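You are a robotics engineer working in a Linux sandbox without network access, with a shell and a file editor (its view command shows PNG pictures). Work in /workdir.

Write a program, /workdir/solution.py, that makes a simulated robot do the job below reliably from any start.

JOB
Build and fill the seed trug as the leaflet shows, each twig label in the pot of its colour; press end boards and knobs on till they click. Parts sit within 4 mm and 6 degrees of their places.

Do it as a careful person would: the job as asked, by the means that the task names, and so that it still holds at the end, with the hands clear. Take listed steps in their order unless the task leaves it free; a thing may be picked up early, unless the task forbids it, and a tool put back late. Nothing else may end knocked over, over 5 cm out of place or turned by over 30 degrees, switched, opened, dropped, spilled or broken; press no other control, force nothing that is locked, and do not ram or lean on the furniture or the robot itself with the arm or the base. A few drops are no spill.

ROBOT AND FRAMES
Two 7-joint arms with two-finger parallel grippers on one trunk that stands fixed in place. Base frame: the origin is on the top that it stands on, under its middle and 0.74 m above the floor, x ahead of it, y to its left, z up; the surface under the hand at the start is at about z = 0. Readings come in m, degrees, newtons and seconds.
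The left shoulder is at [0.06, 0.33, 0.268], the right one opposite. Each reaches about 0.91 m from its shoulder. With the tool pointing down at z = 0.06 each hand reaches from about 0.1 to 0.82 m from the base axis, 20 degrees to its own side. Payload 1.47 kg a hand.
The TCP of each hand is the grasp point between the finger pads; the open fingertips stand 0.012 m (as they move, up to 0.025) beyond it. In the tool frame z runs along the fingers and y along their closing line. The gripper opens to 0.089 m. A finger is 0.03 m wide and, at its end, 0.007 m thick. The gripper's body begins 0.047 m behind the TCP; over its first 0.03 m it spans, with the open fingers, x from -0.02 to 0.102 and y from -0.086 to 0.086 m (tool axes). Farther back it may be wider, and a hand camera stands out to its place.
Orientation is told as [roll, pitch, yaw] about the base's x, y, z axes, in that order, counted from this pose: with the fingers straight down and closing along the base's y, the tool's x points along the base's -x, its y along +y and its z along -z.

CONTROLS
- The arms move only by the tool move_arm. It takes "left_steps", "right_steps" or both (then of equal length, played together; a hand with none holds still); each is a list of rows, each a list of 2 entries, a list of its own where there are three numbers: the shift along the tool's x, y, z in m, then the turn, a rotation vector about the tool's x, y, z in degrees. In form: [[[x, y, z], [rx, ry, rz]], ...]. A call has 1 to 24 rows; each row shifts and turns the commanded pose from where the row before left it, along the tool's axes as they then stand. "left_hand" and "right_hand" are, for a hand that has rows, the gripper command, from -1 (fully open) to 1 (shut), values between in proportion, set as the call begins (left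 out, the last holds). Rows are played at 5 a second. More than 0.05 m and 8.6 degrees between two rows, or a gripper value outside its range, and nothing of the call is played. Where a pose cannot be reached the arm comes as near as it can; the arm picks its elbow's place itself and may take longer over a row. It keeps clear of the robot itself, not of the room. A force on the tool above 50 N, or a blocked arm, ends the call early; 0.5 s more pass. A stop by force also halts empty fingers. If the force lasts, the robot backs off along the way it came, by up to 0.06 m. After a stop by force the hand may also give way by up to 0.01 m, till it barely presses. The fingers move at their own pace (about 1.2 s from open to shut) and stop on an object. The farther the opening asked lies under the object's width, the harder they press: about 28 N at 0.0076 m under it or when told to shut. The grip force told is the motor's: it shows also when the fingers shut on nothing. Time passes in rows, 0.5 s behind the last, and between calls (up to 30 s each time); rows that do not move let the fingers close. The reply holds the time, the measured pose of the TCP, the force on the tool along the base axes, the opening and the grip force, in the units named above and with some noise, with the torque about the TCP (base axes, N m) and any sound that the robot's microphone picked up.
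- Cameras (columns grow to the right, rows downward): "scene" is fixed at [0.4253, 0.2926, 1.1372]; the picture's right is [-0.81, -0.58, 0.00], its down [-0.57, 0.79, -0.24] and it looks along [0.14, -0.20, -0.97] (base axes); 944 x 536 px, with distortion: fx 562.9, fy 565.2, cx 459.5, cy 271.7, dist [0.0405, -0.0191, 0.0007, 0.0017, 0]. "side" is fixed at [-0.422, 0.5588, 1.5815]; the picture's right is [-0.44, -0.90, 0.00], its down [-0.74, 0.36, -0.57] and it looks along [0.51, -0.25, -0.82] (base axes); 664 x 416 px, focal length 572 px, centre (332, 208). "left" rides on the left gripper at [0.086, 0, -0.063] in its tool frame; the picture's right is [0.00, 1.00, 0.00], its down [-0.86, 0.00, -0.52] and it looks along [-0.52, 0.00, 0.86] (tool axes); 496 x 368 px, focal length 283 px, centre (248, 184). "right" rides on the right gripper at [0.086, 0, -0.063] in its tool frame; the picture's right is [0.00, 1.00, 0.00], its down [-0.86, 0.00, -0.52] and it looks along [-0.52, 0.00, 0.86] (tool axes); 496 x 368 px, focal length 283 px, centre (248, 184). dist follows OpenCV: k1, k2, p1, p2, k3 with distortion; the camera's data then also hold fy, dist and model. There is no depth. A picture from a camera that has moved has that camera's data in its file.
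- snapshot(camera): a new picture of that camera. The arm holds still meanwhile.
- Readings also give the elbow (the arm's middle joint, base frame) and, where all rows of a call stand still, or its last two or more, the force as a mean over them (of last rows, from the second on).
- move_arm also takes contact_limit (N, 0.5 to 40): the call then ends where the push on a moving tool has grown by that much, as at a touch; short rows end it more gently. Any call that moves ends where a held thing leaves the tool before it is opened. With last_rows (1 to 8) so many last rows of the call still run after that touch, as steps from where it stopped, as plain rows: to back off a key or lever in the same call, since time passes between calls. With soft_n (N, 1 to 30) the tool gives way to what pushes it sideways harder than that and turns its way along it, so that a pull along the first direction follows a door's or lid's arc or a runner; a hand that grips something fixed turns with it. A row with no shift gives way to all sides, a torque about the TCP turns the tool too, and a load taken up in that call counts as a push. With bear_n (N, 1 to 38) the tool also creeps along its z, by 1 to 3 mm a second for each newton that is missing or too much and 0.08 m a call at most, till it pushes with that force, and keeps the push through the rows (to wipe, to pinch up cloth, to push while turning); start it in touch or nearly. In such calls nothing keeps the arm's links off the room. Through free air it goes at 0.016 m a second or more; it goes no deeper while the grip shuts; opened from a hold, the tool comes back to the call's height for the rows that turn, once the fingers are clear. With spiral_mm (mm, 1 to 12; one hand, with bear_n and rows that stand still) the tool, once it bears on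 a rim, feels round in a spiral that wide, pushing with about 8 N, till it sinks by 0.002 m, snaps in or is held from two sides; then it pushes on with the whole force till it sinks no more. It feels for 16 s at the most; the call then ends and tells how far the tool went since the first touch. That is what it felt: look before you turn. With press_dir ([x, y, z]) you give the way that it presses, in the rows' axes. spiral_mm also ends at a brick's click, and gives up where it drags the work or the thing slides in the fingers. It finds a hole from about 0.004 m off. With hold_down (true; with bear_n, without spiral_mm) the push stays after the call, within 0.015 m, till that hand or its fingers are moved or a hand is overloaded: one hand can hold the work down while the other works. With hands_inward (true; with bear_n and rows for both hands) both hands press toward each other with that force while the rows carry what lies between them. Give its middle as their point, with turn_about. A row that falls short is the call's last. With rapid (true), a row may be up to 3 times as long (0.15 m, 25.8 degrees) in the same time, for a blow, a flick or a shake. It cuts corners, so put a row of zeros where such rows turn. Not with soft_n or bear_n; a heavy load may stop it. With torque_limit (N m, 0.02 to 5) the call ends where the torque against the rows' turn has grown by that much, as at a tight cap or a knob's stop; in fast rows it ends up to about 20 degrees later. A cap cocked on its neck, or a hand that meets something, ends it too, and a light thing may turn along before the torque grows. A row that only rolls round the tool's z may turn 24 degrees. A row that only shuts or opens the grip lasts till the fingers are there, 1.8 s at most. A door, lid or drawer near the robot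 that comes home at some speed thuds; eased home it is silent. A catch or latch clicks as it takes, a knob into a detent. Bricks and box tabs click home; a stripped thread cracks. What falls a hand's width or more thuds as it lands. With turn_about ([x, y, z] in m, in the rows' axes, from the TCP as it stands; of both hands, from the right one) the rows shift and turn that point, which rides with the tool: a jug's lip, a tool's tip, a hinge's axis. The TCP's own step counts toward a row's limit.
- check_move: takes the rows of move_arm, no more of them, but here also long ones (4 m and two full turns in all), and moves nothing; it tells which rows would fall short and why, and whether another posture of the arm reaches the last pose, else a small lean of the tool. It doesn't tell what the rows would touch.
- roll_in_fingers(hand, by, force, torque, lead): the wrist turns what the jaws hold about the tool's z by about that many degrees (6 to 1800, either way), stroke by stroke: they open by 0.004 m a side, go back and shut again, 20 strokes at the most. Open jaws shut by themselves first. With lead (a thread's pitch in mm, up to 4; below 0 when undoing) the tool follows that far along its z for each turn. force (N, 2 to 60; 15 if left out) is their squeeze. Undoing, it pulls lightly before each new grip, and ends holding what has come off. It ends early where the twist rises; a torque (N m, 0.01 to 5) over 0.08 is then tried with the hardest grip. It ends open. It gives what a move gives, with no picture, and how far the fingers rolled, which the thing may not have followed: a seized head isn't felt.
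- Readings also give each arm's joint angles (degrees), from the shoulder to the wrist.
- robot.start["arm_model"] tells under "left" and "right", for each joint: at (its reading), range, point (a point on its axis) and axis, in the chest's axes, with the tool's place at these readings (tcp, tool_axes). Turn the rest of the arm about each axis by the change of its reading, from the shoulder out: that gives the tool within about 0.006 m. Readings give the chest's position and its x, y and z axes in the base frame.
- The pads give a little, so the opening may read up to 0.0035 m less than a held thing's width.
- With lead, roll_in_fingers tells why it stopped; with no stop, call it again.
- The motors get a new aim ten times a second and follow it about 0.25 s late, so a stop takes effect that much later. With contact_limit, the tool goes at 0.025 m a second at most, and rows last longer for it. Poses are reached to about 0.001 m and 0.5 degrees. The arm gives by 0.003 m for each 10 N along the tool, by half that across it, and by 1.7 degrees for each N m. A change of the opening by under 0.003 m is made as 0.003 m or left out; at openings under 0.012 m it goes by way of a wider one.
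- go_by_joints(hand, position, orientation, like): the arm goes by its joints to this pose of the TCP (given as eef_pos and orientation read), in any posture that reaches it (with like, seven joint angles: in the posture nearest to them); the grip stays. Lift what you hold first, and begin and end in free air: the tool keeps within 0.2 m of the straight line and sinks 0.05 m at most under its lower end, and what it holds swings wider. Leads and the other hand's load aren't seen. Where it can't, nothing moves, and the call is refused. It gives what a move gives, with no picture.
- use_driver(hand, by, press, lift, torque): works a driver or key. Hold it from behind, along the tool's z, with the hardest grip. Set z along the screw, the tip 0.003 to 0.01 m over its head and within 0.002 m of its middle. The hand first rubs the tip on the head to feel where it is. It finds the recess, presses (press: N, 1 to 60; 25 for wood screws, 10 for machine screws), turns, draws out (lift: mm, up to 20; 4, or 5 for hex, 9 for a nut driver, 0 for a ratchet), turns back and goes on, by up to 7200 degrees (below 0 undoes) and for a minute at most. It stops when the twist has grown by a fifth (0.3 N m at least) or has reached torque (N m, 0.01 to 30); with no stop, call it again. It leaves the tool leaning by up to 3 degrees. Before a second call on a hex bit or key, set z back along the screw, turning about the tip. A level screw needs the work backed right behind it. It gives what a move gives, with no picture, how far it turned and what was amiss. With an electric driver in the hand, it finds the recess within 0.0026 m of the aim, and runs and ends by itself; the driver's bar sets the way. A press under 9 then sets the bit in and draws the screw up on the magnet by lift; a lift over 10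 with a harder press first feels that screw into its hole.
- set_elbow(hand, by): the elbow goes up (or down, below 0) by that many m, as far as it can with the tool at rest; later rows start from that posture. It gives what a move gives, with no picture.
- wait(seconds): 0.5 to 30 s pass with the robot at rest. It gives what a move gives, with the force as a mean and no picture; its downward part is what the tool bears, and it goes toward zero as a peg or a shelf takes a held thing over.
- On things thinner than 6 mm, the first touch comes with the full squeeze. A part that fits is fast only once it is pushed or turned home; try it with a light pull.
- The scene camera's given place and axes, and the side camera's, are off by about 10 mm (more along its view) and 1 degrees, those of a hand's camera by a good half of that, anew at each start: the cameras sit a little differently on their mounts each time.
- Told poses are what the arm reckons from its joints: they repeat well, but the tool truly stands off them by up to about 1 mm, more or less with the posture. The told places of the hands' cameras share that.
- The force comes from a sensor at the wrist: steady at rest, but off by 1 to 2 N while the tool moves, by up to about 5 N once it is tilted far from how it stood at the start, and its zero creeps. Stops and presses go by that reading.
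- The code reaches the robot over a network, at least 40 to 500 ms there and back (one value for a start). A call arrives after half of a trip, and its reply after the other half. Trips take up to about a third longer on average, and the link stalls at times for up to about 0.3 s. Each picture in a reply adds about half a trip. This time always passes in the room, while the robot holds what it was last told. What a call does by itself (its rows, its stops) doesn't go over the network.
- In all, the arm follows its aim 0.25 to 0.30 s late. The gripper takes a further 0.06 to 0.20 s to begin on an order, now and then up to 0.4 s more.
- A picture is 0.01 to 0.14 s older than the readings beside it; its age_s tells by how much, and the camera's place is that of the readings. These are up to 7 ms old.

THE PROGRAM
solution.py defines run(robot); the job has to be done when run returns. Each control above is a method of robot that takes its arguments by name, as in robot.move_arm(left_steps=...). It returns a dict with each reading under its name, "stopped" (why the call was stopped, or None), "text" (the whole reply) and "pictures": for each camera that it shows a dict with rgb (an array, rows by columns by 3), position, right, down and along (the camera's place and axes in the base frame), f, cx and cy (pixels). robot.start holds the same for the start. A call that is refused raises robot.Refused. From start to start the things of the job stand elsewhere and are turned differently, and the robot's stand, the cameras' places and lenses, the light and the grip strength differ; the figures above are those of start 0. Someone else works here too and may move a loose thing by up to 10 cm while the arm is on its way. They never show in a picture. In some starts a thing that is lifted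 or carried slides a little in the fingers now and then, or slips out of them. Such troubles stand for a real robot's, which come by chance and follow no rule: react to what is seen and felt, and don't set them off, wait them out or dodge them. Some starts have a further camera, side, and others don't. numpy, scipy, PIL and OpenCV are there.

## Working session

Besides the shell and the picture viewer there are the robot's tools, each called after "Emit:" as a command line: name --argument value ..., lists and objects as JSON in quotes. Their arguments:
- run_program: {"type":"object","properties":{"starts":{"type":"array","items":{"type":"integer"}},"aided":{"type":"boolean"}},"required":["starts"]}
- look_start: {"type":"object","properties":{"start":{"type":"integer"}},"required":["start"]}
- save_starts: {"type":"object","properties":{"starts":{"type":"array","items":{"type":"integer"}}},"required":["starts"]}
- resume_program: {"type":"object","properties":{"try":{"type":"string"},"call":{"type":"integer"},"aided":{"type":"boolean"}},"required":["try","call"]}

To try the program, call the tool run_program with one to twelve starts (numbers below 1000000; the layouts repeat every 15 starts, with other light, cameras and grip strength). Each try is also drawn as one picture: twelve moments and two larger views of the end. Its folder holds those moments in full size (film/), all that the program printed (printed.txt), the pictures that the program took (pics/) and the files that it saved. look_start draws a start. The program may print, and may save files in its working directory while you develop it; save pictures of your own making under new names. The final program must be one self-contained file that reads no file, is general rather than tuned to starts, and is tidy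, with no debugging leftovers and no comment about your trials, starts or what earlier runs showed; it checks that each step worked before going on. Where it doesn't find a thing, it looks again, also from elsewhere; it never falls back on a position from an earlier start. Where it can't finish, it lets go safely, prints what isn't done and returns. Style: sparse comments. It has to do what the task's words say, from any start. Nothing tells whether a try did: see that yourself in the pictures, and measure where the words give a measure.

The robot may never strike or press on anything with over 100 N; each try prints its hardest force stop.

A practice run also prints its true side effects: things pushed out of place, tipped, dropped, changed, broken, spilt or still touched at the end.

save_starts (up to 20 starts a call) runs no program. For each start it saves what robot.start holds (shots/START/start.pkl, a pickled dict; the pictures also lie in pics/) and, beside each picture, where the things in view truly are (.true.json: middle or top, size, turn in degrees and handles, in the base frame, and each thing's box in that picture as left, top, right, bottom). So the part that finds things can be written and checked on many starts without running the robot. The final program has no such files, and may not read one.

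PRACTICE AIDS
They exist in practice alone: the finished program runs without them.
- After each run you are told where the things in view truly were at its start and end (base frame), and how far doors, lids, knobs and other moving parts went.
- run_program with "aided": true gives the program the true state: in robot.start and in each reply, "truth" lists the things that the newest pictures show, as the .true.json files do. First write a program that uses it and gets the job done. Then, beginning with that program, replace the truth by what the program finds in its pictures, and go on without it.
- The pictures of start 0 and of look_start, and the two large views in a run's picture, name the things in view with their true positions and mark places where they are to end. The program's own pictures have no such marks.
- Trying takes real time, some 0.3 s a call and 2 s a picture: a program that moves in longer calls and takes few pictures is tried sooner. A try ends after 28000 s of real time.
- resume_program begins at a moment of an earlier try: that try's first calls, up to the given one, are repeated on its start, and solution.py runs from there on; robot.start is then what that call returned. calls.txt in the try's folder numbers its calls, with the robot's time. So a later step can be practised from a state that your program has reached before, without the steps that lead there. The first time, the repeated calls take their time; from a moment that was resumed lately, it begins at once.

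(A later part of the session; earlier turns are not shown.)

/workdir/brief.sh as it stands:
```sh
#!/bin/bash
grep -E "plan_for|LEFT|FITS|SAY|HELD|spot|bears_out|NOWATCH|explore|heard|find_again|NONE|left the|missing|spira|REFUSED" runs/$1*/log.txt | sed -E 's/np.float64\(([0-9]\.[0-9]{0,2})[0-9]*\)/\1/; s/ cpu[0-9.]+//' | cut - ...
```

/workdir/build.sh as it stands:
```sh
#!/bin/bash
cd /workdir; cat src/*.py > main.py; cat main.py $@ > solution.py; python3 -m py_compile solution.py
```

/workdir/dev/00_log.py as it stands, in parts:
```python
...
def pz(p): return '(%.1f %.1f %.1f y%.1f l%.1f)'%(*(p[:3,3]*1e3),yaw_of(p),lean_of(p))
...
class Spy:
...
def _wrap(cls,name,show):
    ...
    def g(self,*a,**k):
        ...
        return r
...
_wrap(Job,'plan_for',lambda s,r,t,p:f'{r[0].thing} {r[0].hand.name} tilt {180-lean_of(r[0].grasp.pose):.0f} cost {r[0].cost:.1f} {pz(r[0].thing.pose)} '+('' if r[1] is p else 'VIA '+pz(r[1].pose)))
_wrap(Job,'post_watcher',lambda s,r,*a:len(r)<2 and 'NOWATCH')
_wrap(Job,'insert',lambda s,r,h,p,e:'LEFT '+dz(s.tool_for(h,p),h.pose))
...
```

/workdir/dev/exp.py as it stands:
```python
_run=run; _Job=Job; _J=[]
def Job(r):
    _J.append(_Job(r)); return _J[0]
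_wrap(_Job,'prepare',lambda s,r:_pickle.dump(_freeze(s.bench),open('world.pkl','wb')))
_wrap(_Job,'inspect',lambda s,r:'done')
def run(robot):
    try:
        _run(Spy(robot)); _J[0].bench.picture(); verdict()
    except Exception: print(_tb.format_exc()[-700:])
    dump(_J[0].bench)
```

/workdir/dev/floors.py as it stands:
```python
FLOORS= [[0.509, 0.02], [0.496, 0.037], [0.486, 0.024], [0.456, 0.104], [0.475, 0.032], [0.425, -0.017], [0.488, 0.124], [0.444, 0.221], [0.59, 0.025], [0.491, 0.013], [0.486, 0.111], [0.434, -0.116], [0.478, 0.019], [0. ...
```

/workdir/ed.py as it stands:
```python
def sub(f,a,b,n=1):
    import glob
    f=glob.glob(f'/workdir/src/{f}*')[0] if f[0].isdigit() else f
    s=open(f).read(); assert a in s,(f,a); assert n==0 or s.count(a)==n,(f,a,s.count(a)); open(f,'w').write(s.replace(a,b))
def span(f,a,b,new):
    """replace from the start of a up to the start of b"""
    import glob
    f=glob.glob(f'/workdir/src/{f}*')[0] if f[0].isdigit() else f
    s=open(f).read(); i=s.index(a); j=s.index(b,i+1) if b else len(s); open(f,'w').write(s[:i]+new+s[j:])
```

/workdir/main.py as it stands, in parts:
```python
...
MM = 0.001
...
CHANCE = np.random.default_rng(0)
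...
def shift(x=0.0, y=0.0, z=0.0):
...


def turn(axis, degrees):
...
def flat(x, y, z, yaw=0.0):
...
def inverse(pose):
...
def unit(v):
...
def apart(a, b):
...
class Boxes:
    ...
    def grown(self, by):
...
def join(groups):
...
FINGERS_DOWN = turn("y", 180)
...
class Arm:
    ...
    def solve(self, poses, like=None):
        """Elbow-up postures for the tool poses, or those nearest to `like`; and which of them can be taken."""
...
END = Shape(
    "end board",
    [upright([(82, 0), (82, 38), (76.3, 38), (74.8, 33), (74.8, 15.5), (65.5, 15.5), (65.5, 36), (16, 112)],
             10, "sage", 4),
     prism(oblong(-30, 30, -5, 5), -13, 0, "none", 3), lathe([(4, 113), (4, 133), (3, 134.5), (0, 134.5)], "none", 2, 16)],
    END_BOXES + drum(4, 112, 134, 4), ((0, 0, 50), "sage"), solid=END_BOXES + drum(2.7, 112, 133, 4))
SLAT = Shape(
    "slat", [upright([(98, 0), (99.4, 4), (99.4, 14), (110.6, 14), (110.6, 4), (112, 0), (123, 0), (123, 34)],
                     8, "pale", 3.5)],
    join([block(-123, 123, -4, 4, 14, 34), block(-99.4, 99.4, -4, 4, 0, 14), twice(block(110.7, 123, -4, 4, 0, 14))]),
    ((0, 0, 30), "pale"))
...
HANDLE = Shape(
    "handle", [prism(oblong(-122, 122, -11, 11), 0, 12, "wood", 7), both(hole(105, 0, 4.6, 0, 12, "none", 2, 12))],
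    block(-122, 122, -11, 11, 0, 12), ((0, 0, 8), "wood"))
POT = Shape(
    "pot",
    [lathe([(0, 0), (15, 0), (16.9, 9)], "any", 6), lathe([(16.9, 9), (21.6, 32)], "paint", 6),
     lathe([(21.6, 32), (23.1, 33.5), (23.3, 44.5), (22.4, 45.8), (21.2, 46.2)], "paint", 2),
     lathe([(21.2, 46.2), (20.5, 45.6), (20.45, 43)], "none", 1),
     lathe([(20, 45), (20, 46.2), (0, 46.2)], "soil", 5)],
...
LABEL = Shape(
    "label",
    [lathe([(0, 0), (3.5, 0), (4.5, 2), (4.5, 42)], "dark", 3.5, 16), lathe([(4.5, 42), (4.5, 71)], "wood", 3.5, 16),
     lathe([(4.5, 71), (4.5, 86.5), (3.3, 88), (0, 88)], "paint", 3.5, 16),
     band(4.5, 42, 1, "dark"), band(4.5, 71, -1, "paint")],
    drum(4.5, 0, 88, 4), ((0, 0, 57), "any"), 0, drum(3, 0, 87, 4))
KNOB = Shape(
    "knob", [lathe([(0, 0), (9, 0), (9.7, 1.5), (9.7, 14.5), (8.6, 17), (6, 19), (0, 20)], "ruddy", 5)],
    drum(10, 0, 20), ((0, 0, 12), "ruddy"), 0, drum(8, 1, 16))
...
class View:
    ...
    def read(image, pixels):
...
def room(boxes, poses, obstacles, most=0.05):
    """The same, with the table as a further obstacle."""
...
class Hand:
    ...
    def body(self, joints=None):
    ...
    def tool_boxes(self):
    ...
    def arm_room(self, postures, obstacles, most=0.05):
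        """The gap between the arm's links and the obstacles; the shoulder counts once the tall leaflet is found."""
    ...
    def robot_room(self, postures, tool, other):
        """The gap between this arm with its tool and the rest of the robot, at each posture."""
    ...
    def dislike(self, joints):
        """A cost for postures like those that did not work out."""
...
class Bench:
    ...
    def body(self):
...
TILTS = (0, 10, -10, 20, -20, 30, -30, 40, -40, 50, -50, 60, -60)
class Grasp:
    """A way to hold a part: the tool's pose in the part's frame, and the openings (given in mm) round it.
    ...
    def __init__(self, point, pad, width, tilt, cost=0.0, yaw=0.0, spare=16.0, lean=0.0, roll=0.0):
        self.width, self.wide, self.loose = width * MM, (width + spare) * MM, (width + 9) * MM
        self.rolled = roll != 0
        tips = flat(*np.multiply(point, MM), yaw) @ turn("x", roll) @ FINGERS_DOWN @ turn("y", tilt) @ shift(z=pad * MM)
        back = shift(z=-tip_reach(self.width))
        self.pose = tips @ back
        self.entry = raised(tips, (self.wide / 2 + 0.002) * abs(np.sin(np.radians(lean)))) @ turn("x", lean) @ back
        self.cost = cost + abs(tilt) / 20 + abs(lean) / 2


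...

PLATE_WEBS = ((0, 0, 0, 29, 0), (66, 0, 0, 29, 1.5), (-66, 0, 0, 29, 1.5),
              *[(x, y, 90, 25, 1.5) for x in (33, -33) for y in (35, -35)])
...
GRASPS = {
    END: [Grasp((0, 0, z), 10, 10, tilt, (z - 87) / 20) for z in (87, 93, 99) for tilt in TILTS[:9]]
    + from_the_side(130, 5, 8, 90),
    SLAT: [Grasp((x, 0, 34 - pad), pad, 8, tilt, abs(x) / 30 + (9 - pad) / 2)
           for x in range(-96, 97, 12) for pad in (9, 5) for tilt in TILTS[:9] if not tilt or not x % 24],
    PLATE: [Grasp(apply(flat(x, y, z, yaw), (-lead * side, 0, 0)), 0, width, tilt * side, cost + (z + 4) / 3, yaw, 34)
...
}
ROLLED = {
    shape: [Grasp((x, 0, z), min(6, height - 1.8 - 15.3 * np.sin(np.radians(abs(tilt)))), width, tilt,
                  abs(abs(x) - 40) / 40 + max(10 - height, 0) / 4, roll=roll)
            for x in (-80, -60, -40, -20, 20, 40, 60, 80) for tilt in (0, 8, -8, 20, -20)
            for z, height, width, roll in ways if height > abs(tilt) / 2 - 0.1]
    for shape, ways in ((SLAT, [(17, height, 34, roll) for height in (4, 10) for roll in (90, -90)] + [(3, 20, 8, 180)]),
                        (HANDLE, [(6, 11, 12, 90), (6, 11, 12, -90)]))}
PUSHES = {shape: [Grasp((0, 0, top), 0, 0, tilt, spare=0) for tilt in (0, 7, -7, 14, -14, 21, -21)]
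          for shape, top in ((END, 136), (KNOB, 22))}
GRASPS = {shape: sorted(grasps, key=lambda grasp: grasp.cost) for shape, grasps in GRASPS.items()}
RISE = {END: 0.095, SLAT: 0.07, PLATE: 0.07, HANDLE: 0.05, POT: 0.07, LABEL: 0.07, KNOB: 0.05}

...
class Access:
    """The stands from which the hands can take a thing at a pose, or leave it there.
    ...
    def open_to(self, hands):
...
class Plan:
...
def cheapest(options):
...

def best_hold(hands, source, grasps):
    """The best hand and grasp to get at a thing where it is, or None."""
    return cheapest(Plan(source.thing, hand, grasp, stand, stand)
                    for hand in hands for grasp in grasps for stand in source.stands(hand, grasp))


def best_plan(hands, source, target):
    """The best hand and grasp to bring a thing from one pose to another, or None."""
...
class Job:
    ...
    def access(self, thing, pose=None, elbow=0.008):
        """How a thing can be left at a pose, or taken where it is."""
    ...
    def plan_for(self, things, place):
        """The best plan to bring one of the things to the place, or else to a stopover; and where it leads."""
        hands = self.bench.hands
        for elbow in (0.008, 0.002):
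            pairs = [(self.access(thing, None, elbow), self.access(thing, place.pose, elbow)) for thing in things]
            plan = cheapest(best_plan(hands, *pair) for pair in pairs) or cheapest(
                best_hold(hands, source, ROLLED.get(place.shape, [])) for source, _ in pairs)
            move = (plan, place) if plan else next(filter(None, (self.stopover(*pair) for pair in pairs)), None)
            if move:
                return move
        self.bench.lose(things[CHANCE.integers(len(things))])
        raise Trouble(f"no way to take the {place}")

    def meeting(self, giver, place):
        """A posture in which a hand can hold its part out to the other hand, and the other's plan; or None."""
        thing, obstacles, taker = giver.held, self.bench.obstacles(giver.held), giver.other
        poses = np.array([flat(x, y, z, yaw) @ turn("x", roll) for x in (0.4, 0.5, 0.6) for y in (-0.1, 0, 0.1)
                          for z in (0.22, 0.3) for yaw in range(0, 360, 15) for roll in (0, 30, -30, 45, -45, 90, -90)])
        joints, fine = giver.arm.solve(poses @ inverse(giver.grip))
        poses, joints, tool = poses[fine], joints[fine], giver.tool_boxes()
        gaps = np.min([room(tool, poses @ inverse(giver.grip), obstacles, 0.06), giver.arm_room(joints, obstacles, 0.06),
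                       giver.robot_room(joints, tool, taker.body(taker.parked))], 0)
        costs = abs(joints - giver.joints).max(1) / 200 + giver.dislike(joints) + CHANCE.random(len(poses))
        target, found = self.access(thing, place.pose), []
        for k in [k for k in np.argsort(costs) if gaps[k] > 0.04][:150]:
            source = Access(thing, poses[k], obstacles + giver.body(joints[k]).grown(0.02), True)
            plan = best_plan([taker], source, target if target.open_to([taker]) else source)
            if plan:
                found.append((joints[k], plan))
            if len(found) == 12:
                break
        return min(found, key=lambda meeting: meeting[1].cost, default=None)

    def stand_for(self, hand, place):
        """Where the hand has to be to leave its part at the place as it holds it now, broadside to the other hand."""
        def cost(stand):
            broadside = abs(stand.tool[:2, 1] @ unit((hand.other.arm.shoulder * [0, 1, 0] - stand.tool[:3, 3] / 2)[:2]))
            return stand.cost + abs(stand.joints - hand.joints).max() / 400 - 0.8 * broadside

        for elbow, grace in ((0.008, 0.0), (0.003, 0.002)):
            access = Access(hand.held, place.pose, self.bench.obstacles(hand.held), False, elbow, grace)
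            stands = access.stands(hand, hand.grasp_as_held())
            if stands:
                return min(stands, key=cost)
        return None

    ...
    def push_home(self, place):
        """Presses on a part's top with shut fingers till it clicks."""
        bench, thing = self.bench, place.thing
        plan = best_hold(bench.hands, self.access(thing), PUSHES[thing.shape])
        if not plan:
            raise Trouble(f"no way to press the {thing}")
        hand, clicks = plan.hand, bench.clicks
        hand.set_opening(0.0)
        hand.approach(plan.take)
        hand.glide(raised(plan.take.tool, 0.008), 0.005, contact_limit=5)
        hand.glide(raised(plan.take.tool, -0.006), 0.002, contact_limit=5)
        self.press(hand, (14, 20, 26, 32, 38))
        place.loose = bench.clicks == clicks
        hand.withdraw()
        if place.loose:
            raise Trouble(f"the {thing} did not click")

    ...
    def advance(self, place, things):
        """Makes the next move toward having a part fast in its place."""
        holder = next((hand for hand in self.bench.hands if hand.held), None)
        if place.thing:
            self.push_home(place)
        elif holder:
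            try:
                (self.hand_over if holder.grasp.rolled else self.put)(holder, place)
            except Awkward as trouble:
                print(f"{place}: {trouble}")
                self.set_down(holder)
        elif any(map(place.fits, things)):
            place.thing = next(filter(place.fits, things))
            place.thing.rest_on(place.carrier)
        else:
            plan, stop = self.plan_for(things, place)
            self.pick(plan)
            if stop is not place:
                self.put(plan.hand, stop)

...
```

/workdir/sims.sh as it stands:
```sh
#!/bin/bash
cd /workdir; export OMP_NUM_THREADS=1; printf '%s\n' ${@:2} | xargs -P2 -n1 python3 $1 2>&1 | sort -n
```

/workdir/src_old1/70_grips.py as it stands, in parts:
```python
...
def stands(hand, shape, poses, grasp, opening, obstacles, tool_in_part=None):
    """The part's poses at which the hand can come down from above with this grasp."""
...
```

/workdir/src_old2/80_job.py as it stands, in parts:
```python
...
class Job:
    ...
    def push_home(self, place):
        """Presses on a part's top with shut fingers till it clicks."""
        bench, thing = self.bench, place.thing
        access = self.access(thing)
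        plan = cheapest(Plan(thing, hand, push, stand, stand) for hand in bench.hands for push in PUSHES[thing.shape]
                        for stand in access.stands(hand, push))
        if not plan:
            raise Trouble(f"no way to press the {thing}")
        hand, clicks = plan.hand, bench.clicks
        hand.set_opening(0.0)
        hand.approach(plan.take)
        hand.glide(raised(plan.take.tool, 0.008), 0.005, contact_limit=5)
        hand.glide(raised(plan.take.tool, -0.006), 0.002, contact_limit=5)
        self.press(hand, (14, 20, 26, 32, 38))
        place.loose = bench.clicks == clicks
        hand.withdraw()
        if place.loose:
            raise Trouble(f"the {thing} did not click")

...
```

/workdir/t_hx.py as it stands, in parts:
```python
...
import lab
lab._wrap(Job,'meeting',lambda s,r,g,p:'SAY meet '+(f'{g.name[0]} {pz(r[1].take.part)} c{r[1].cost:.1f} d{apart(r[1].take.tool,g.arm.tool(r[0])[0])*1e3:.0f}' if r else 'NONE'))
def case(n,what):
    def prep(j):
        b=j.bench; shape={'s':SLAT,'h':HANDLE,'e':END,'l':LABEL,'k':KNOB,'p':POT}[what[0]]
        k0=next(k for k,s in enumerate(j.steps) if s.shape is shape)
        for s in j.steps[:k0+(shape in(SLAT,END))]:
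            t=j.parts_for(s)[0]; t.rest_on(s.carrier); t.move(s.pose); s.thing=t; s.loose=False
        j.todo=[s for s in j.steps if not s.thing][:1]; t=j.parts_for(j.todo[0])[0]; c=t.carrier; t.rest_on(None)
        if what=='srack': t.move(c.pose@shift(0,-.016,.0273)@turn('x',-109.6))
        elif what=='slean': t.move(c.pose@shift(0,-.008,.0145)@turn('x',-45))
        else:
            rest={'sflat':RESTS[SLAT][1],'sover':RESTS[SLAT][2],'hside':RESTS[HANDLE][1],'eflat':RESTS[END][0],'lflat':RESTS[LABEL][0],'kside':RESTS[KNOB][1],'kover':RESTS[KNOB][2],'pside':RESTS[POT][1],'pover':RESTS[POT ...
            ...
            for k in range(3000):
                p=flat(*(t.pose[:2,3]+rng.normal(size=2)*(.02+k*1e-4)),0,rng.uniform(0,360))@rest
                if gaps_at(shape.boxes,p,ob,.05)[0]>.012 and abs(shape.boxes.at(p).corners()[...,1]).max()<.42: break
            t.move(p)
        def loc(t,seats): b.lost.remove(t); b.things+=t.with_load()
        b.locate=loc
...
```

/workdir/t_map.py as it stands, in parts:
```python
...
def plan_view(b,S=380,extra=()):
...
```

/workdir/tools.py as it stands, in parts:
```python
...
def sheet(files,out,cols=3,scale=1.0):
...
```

```bash
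cd /workdir && cat > e.py <<'EOF'
from ed import *
span('70','def best_hold(',None,'''def best_plan(hands, source, target, grasps=None):
    """The best hand and grasp to bring a thing from one pose to another, or None."""
    best = None
    for grasp in sorted(GRASPS[source.shape] if grasps is None else grasps, key=lambda grasp: grasp.cost):
        if best and grasp.cost > best.cost - 0.4:
            break
        best = cheapest([best] + [Plan(source.thing, hand, grasp, take, leave) for hand in hands
                                  for take in source.stands(hand, grasp) for leave in target.stands(hand, grasp)])
    return best


''')
sub('70','GRASPS = {shape: sorted(grasps, key=lambda grasp: grasp.cost) for shape, grasps in GRASPS.items()}\n','')
sub('70','self.rolled = roll != 0','self.roll = roll')
sub('70',"abs(abs(x) - 40) / 40 + max(10 - height, 0) / 4, roll=roll)","abs(abs(x) - 40) / 40 + max(10 - height, 0) / 4 + abs(roll) / 30, roll=roll)")
sub('80',"best_hold(hands, source, ROLLED.get(place.shape, []))","best_plan(hands, source, source, ROLLED.get(place.shape, []))")
sub('80',"        plan = best_hold(bench.hands, self.access(thing), PUSHES[thing.shape])\n","        access = self.access(thing)\n        plan = best_plan(bench.hands, access, access, PUSHES[thing.shape])\n")
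sub('80',"holder.grasp.rolled","holder.grasp.roll")
span('80','    def meeting(','    def stand_for','''    def meeting(self, giver, place):
        """A posture in which a hand can hold its part out to the other hand, and the other's plan; or None."""
        thing, obstacles, taker, roll = giver.held, self.bench.obstacles(giver.held), giver.other, giver.grasp.roll
        poses = np.array([flat(x, y, z, yaw) @ turn("x", np.sign(roll) * slant - roll)
                          for x in (0.4, 0.5, 0.6) for y in (-0.1, 0, 0.1) for z in (0.22, 0.3)
                          for yaw in range(0, 360, 15) for slant in (45, 60, 90)])
        joints, fine = giver.arm.solve(poses @ inverse(giver.grip))
        poses, joints, tool = poses[fine], joints[fine], giver.tool_boxes()
        gaps = np.min([room(tool, giver.arm.tool(joints), obstacles), giver.arm_room(joints, obstacles),
                       giver.robot_room(joints, tool, taker.body(taker.parked))], 0)
        facing = unit(giver.arm.tool(joints)[:, :3, 2] * [1, 1, 0])[:, 1] * np.sign(taker.arm.shoulder[1])
        costs = giver.dislike(joints) - facing + CHANCE.random(len(poses))
        grasps = [grasp for grasp in GRASPS[thing.shape] + ROLLED[thing.shape] if abs(grasp.roll) == abs(roll) - 90]
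        target = self.access(thing, place.pose)
        direct, found = abs(roll) == 90 and target.open_to([taker]), []
        for k in [k for k in np.argsort(costs) if gaps[k] > 0.04][:150]:
            source = Access(thing, poses[k], obstacles + giver.body(joints[k]).grown(0.02), True)
            plan = best_plan([taker], source, target if direct else source, grasps)
            if plan:
                found.append((joints[k], plan))
            if len(found) == 12:
                break
        return min(found, key=lambda meeting: meeting[1].cost, default=None)

''')
EOF
python3 e.py && ./build.sh dev/00_log.py dev/exp.py && timeout 570 ./sims.sh t_hx.py 4:sover 5:srack 7:srack 3:slean 11:sflat 12:hside 0:eflat 1:eflat 0:lflat 1:lflat 6:kside 9:pside
```

```text
0 eflat: 0 calls 0s robot, 4s cpu | SAY END BOARD: NO WAY TO TAKE THE END BOARD x20; SAY END GAVE UP ON THE END BOARD
0 lflat: 26 calls 44s robot, 4s cpu | red label right t72 c6.5
1 eflat: 0 calls 0s robot, 3s cpu | SAY END BOARD: NO WAY TO TAKE THE END BOARD x20; SAY END GAVE UP ON THE END BOARD
1 lflat: 25 calls 43s robot, 3s cpu | red label right t72 c6.5
3 slean: 35 calls 59s robot, 13s cpu | slat left t90 c15.8; MEETING SAY MEET L (600.0 -100.0 220.0 Y180.0 L30.0) C2.3 D86 CPU6.3
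4 sover: 52 calls 91s robot, 19s cpu | slat left t172 c6.8; MEETING SAY MEET L (500.0 -100.0 300.0 Y-165.0 L90.0) C3.2 D86 CPU7.2; MEETING SAY MEET R (500.0 100.0 220.0 Y165.0 L0.0) C1.7 D82 CPU7.8
5 srack: 35 calls 59s robot, 7s cpu | slat right t90 c6.9; MEETING SAY MEET R (500.0 100.0 300.0 Y165.0 L0.0) C0.3 D85 CPU4.6
6 kside: 25 calls 40s robot, 5s cpu | 
7 srack: 58 calls 101s robot, 17s cpu | slat left t90 c7.0; MEETING SAY MEET L (400.0 -100.0 300.0 Y180.0 L0.0) C0.3 D85 CPU11.2; SAY SLAT: THE SLAT CANNOT BE PUT IN AS IT IS HELD
9 pside: 22 calls 42s robot, 4s cpu | red pot left t50 c5.7
11 sflat: 0 calls 0s robot, 34s cpu | SAY SLAT: NO WAY TO TAKE THE SLAT x20; SAY END GAVE UP ON THE SLAT
12 hside: 0 calls 0s robot, 45s cpu | SAY HANDLE: NO WAY TO TAKE THE HANDLE x20; SAY END GAVE UP ON THE HANDLE
```

```bash
cd /workdir && cat > t_dbg.py <<'EOF'
import sys; A=sys.argv[1:]; sys.argv=sys.argv[:1]
from t_hx import *
def pf(s,things,place):
    t=things[0]; src=s.access(t); tg=s.access(t,place.pose); w=lambda *a:sys.stdout.write(' '.join(map(str,a))+'\n')
    G=GRASPS[t.shape]+ROLLED.get(t.shape,[])
    w(pz(t.pose),'src',[(k,h.name[0]) for k,g in enumerate(G) for h in s.bench.hands if src.stands(h,g)][:12],'tgt',[(k,h.name[0]) for k,g in list(enumerate(G))[-6:] for h in s.bench.hands if tg.stands(h,g)])
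    ims.append(plan_view(s.bench,330)); raise KeyError
Job.plan_for=pf; ims=[]
for a in A:
    n,x=a.split(':')
    try: case(int(n),x)
    except KeyError: pass
sheet(ims,'v/a.png',cols=4)
EOF
python3 t_dbg.py 0:eflat 1:eflat 11:sflat 12:hside
```

```text
(662.4 149.8 5.0 y102.6 l90.0) src [] tgt [(31, 'l')]
(840.7 -252.7 5.0 y-37.7 l90.0) src [] tgt [(29, 'l'), (31, 'l')]
(778.5 62.7 4.0 y16.1 l90.0) src [] tgt []
(861.7 -207.7 11.0 y68.2 l90.0) src [] tgt []
```

View /workdir/v/a.png

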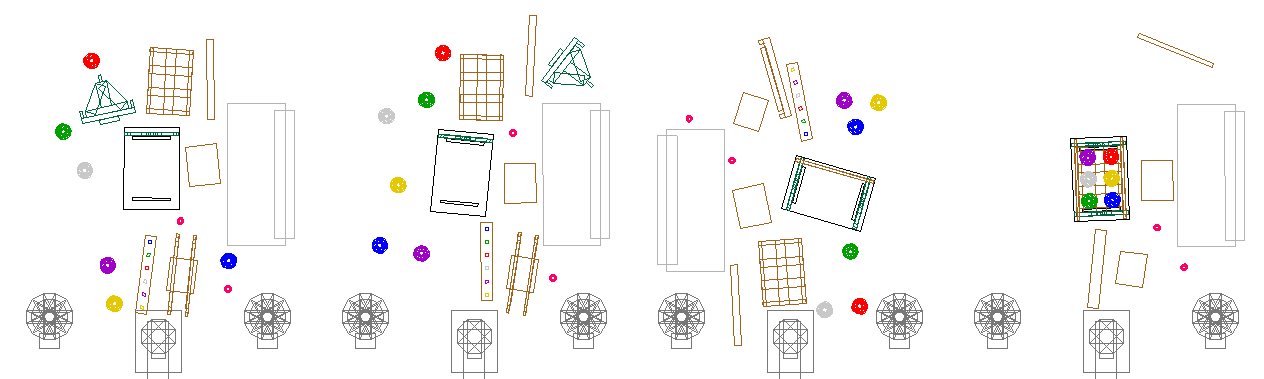

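```bash
cd /workdir && cat > e.py <<'EOF'
from ed import *
sub('70','''        tips = flat(*np.multiply(point, MM), yaw) @ turn("x", roll) @ FINGERS_DOWN @ turn("y", tilt) @ shift(z=pad * MM)
''','''        tips = (shift(*np.multiply(point, MM)) @ turn("x", roll) @ turn("z", yaw) @ FINGERS_DOWN @ turn("y", tilt)
                @ shift(z=pad * MM))
''')
span('70','ROLLED = {','PUSHES = {','''ROLLED = {
    END: from_the_face([0], -16.8, 5, 60, yaw=90, tilts=(0, 8, -8)),
    SLAT: (from_the_face(ALONG, 17, 4, 34, tilts=(0, 8, -8)) + from_the_face(ALONG, 17, 13, 34)
           + from_the_face(ALONG, 3, 20, 8, rolls=[180])),
    HANDLE: from_the_face(ALONG, 6, 11, 12),
}
''')
sub('70','''PLATE_WEBS = (''','''def from_the_face(xs, z, height, width, yaw=0.0, tilts=TILTS[:5], rolls=(90, -90)):
    """Rolled grasps for a part that has fallen over, with its middle this high."""
    return [Grasp((x, 0, z), min(6, height - 1.5 - 15.3 * np.sin(np.radians(abs(tilt)))), width, tilt,
                  abs(abs(x) - 40) / 40 + max(10 - height, 0) / 4 + abs(roll) / 30, yaw, roll=roll)
            for x in xs for tilt in tilts for roll in rolls]


ALONG = (20, -20, 40, -40, 60, -60, 80, -80)
PLATE_WEBS = (''')
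sub('t_hx.py',"(.02+k*1e-4))","(.02+k*4e-5))")
sub('t_hx.py',">.012 and",">.025 and")
EOF
python3 e.py && ./build.sh dev/00_log.py dev/exp.py && timeout 570 ./sims.sh t_hx.py 0:eflat 1:eflat 2:eflat 4:eflat 5:eflat 6:eflat 8:eflat 9:eflat 10:eflat 12:eflat 3:lflat 5:lflat 8:lflat 11:lflat 13:lflat 14:lflat | cut -c1-220
```

```text
0 eflat: 41 calls 75s robot, 9s cpu | end board right t90 c5.6; MEETING SAY MEET R (400.0 0.0 300.0 Y-165.0 L0.0) C0.6 D120 CPU5.2
1 eflat: 0 calls 0s robot, 5s cpu | SAY END BOARD: NO WAY TO TAKE THE END BOARD x20; SAY END GAVE UP ON THE END BOARD
2 eflat: 0 calls 0s robot, 5s cpu | SAY END BOARD: NO WAY TO TAKE THE END BOARD x20; SAY END GAVE UP ON THE END BOARD
3 lflat: 20 calls 40s robot, 2s cpu | red label right t72 c8.0
4 eflat: 0 calls 0s robot, 4s cpu | SAY END BOARD: NO WAY TO TAKE THE END BOARD x20; SAY END GAVE UP ON THE END BOARD
5 eflat: 35 calls 63s robot, 9s cpu | end board left t98 c11.4; MEETING SAY MEET L (400.0 -100.0 220.0 Y-165.0 L30.0) C2.3 D123 CPU5.9
5 lflat: 23 calls 42s robot, 2s cpu | red label right t80 c7.0
6 eflat: 0 calls 0s robot, 6s cpu | SAY END BOARD: NO WAY TO TAKE THE END BOARD x20; SAY END GAVE UP ON THE END BOARD
8 eflat: 0 calls 0s robot, 7s cpu | SAY END BOARD: NO WAY TO TAKE THE END BOARD x20; SAY END GAVE UP ON THE END BOARD
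8 lflat: 23 calls 39s robot, 2s cpu | red label left t80 c6.3
9 eflat: 24 calls 47s robot, 3s cpu | end board left t72 c8.1
10 eflat: 0 calls 0s robot, 5s cpu | SAY END BOARD: NO WAY TO TAKE THE END BOARD x20; SAY END GAVE UP ON THE END BOARD
11 lflat: 24 calls 45s robot, 2s cpu | red label right t90 c5.6
12 eflat: 0 calls 0s robot, 5s cpu | SAY END BOARD: NO WAY TO TAKE THE END BOARD x20; SAY END GAVE UP ON THE END BOARD
13 lflat: 24 calls 42s robot, 3s cpu | red label right t72 c6.5
14 lflat: 22 calls 41s robot, 3s cpu | red label right t72 c6.4
```

```bash
cd /workdir && python3 t_dbg.py 1:eflat 2:eflat 4:eflat 6:eflat 8:eflat 10:eflat 12:eflat
```

```text
(567.4 9.6 5.0 y-121.5 l90.0) src [] tgt []
(753.0 -127.5 5.0 y-134.5 l90.0) src [] tgt []
(634.6 -98.8 5.0 y-56.9 l90.0) src [] tgt []
(816.0 -312.2 5.0 y55.7 l90.0) src [] tgt []
(589.9 -388.5 5.0 y41.6 l90.0) src [] tgt []
(526.1 -37.6 5.0 y-5.4 l90.0) src [] tgt []
(516.4 -312.7 5.0 y-42.0 l90.0) src [] tgt []
```

View /workdir/v/a.png

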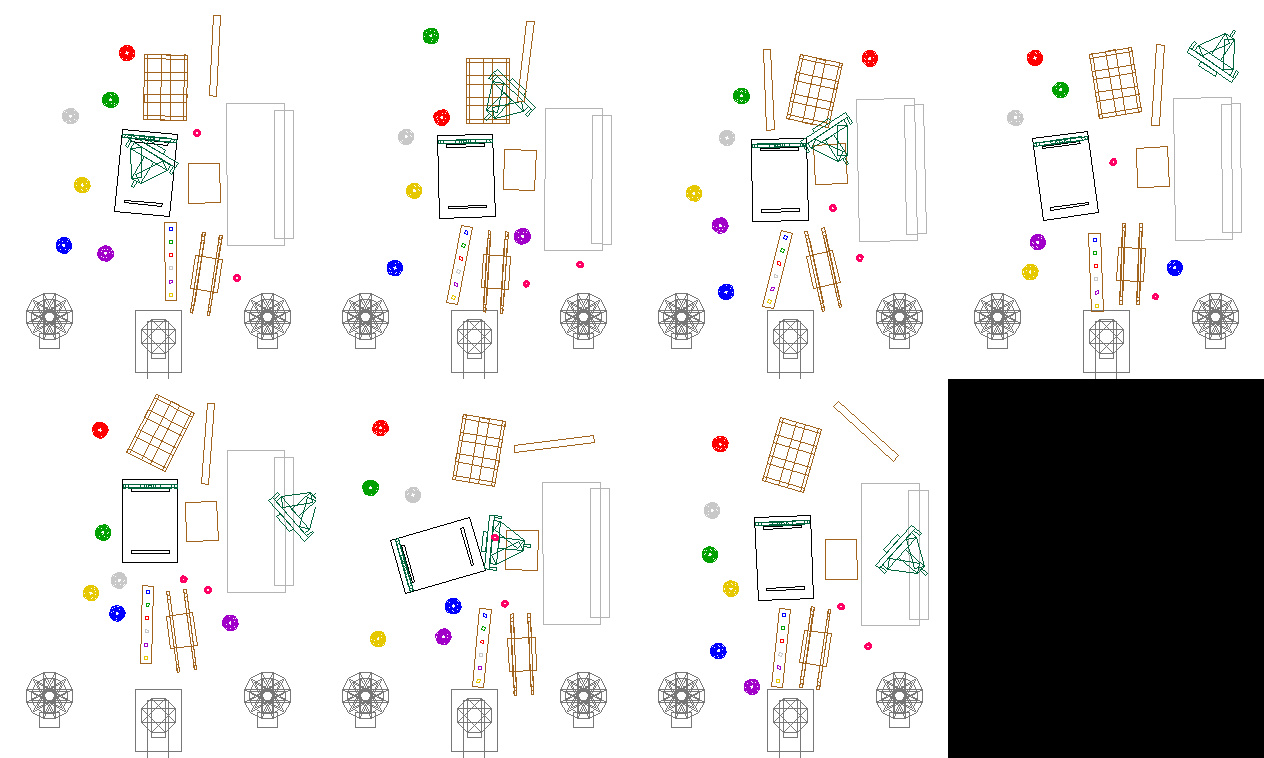

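```bash
cd /workdir && cat > dev/cfg.py <<'EOF'
_L={(LABEL,1):0,(LABEL,3):25,(LABEL,5):10,(KNOB,1):40,(KNOB,2):0,(POT,2):20,(HANDLE,1):45}
DROPS={0:_L,11:_L,6:{(END,1):0,(END,2):12,'stop':2},9:{(END,1):10,(END,2):25,'stop':2},3:{(END,1):20,(END,2):5,'stop':2},
 4:{(SLAT,1):0,(SLAT,2):20,'stop':4},10:{(SLAT,1):30,(SLAT,2):10,'stop':4},13:{(SLAT,1):45,(SLAT,2):15,'stop':4}}
EOF
python3 - <<'EOF'
from ed import *
sub('dev/exp.py',"_wrap(Job,'post_watcher'","_wrap(Job,'meeting',lambda s,r,g,p:f'{g.name[0]} {pz(r[1].take.part)} c{r[1].cost:.1f} d{apart(r[1].take.tool,g.arm.tool(r[0])[0])*1e3:.0f}' if r else 'NONE')\n_wrap(Job,'post_watcher'") if "'post_watcher'" in open('dev/exp.py').read() else sub('dev/00_log.py',"_wrap(Job,'post_watcher'","_wrap(Job,'meeting',lambda s,r,g,p:f'{g.name[0]} {pz(r[1].take.part)} c{r[1].cost:.1f} d{apart(r[1].take.tool,g.arm.tool(r[0])[0])*1e3:.0f}' if r else 'NONE')\n_wrap(Job,'post_watcher'")
sub('t_hx.py',"lab._wrap(Job,'meeting'","0 and lab._wrap(Job,'meeting'")
sub('brief.sh',"bears_out|","meeting|")
EOF
./build.sh dev/00_log.py dev/exp.py dev/floors.py dev/cfg.py dev/drop.py
```

```text
(no output)
```

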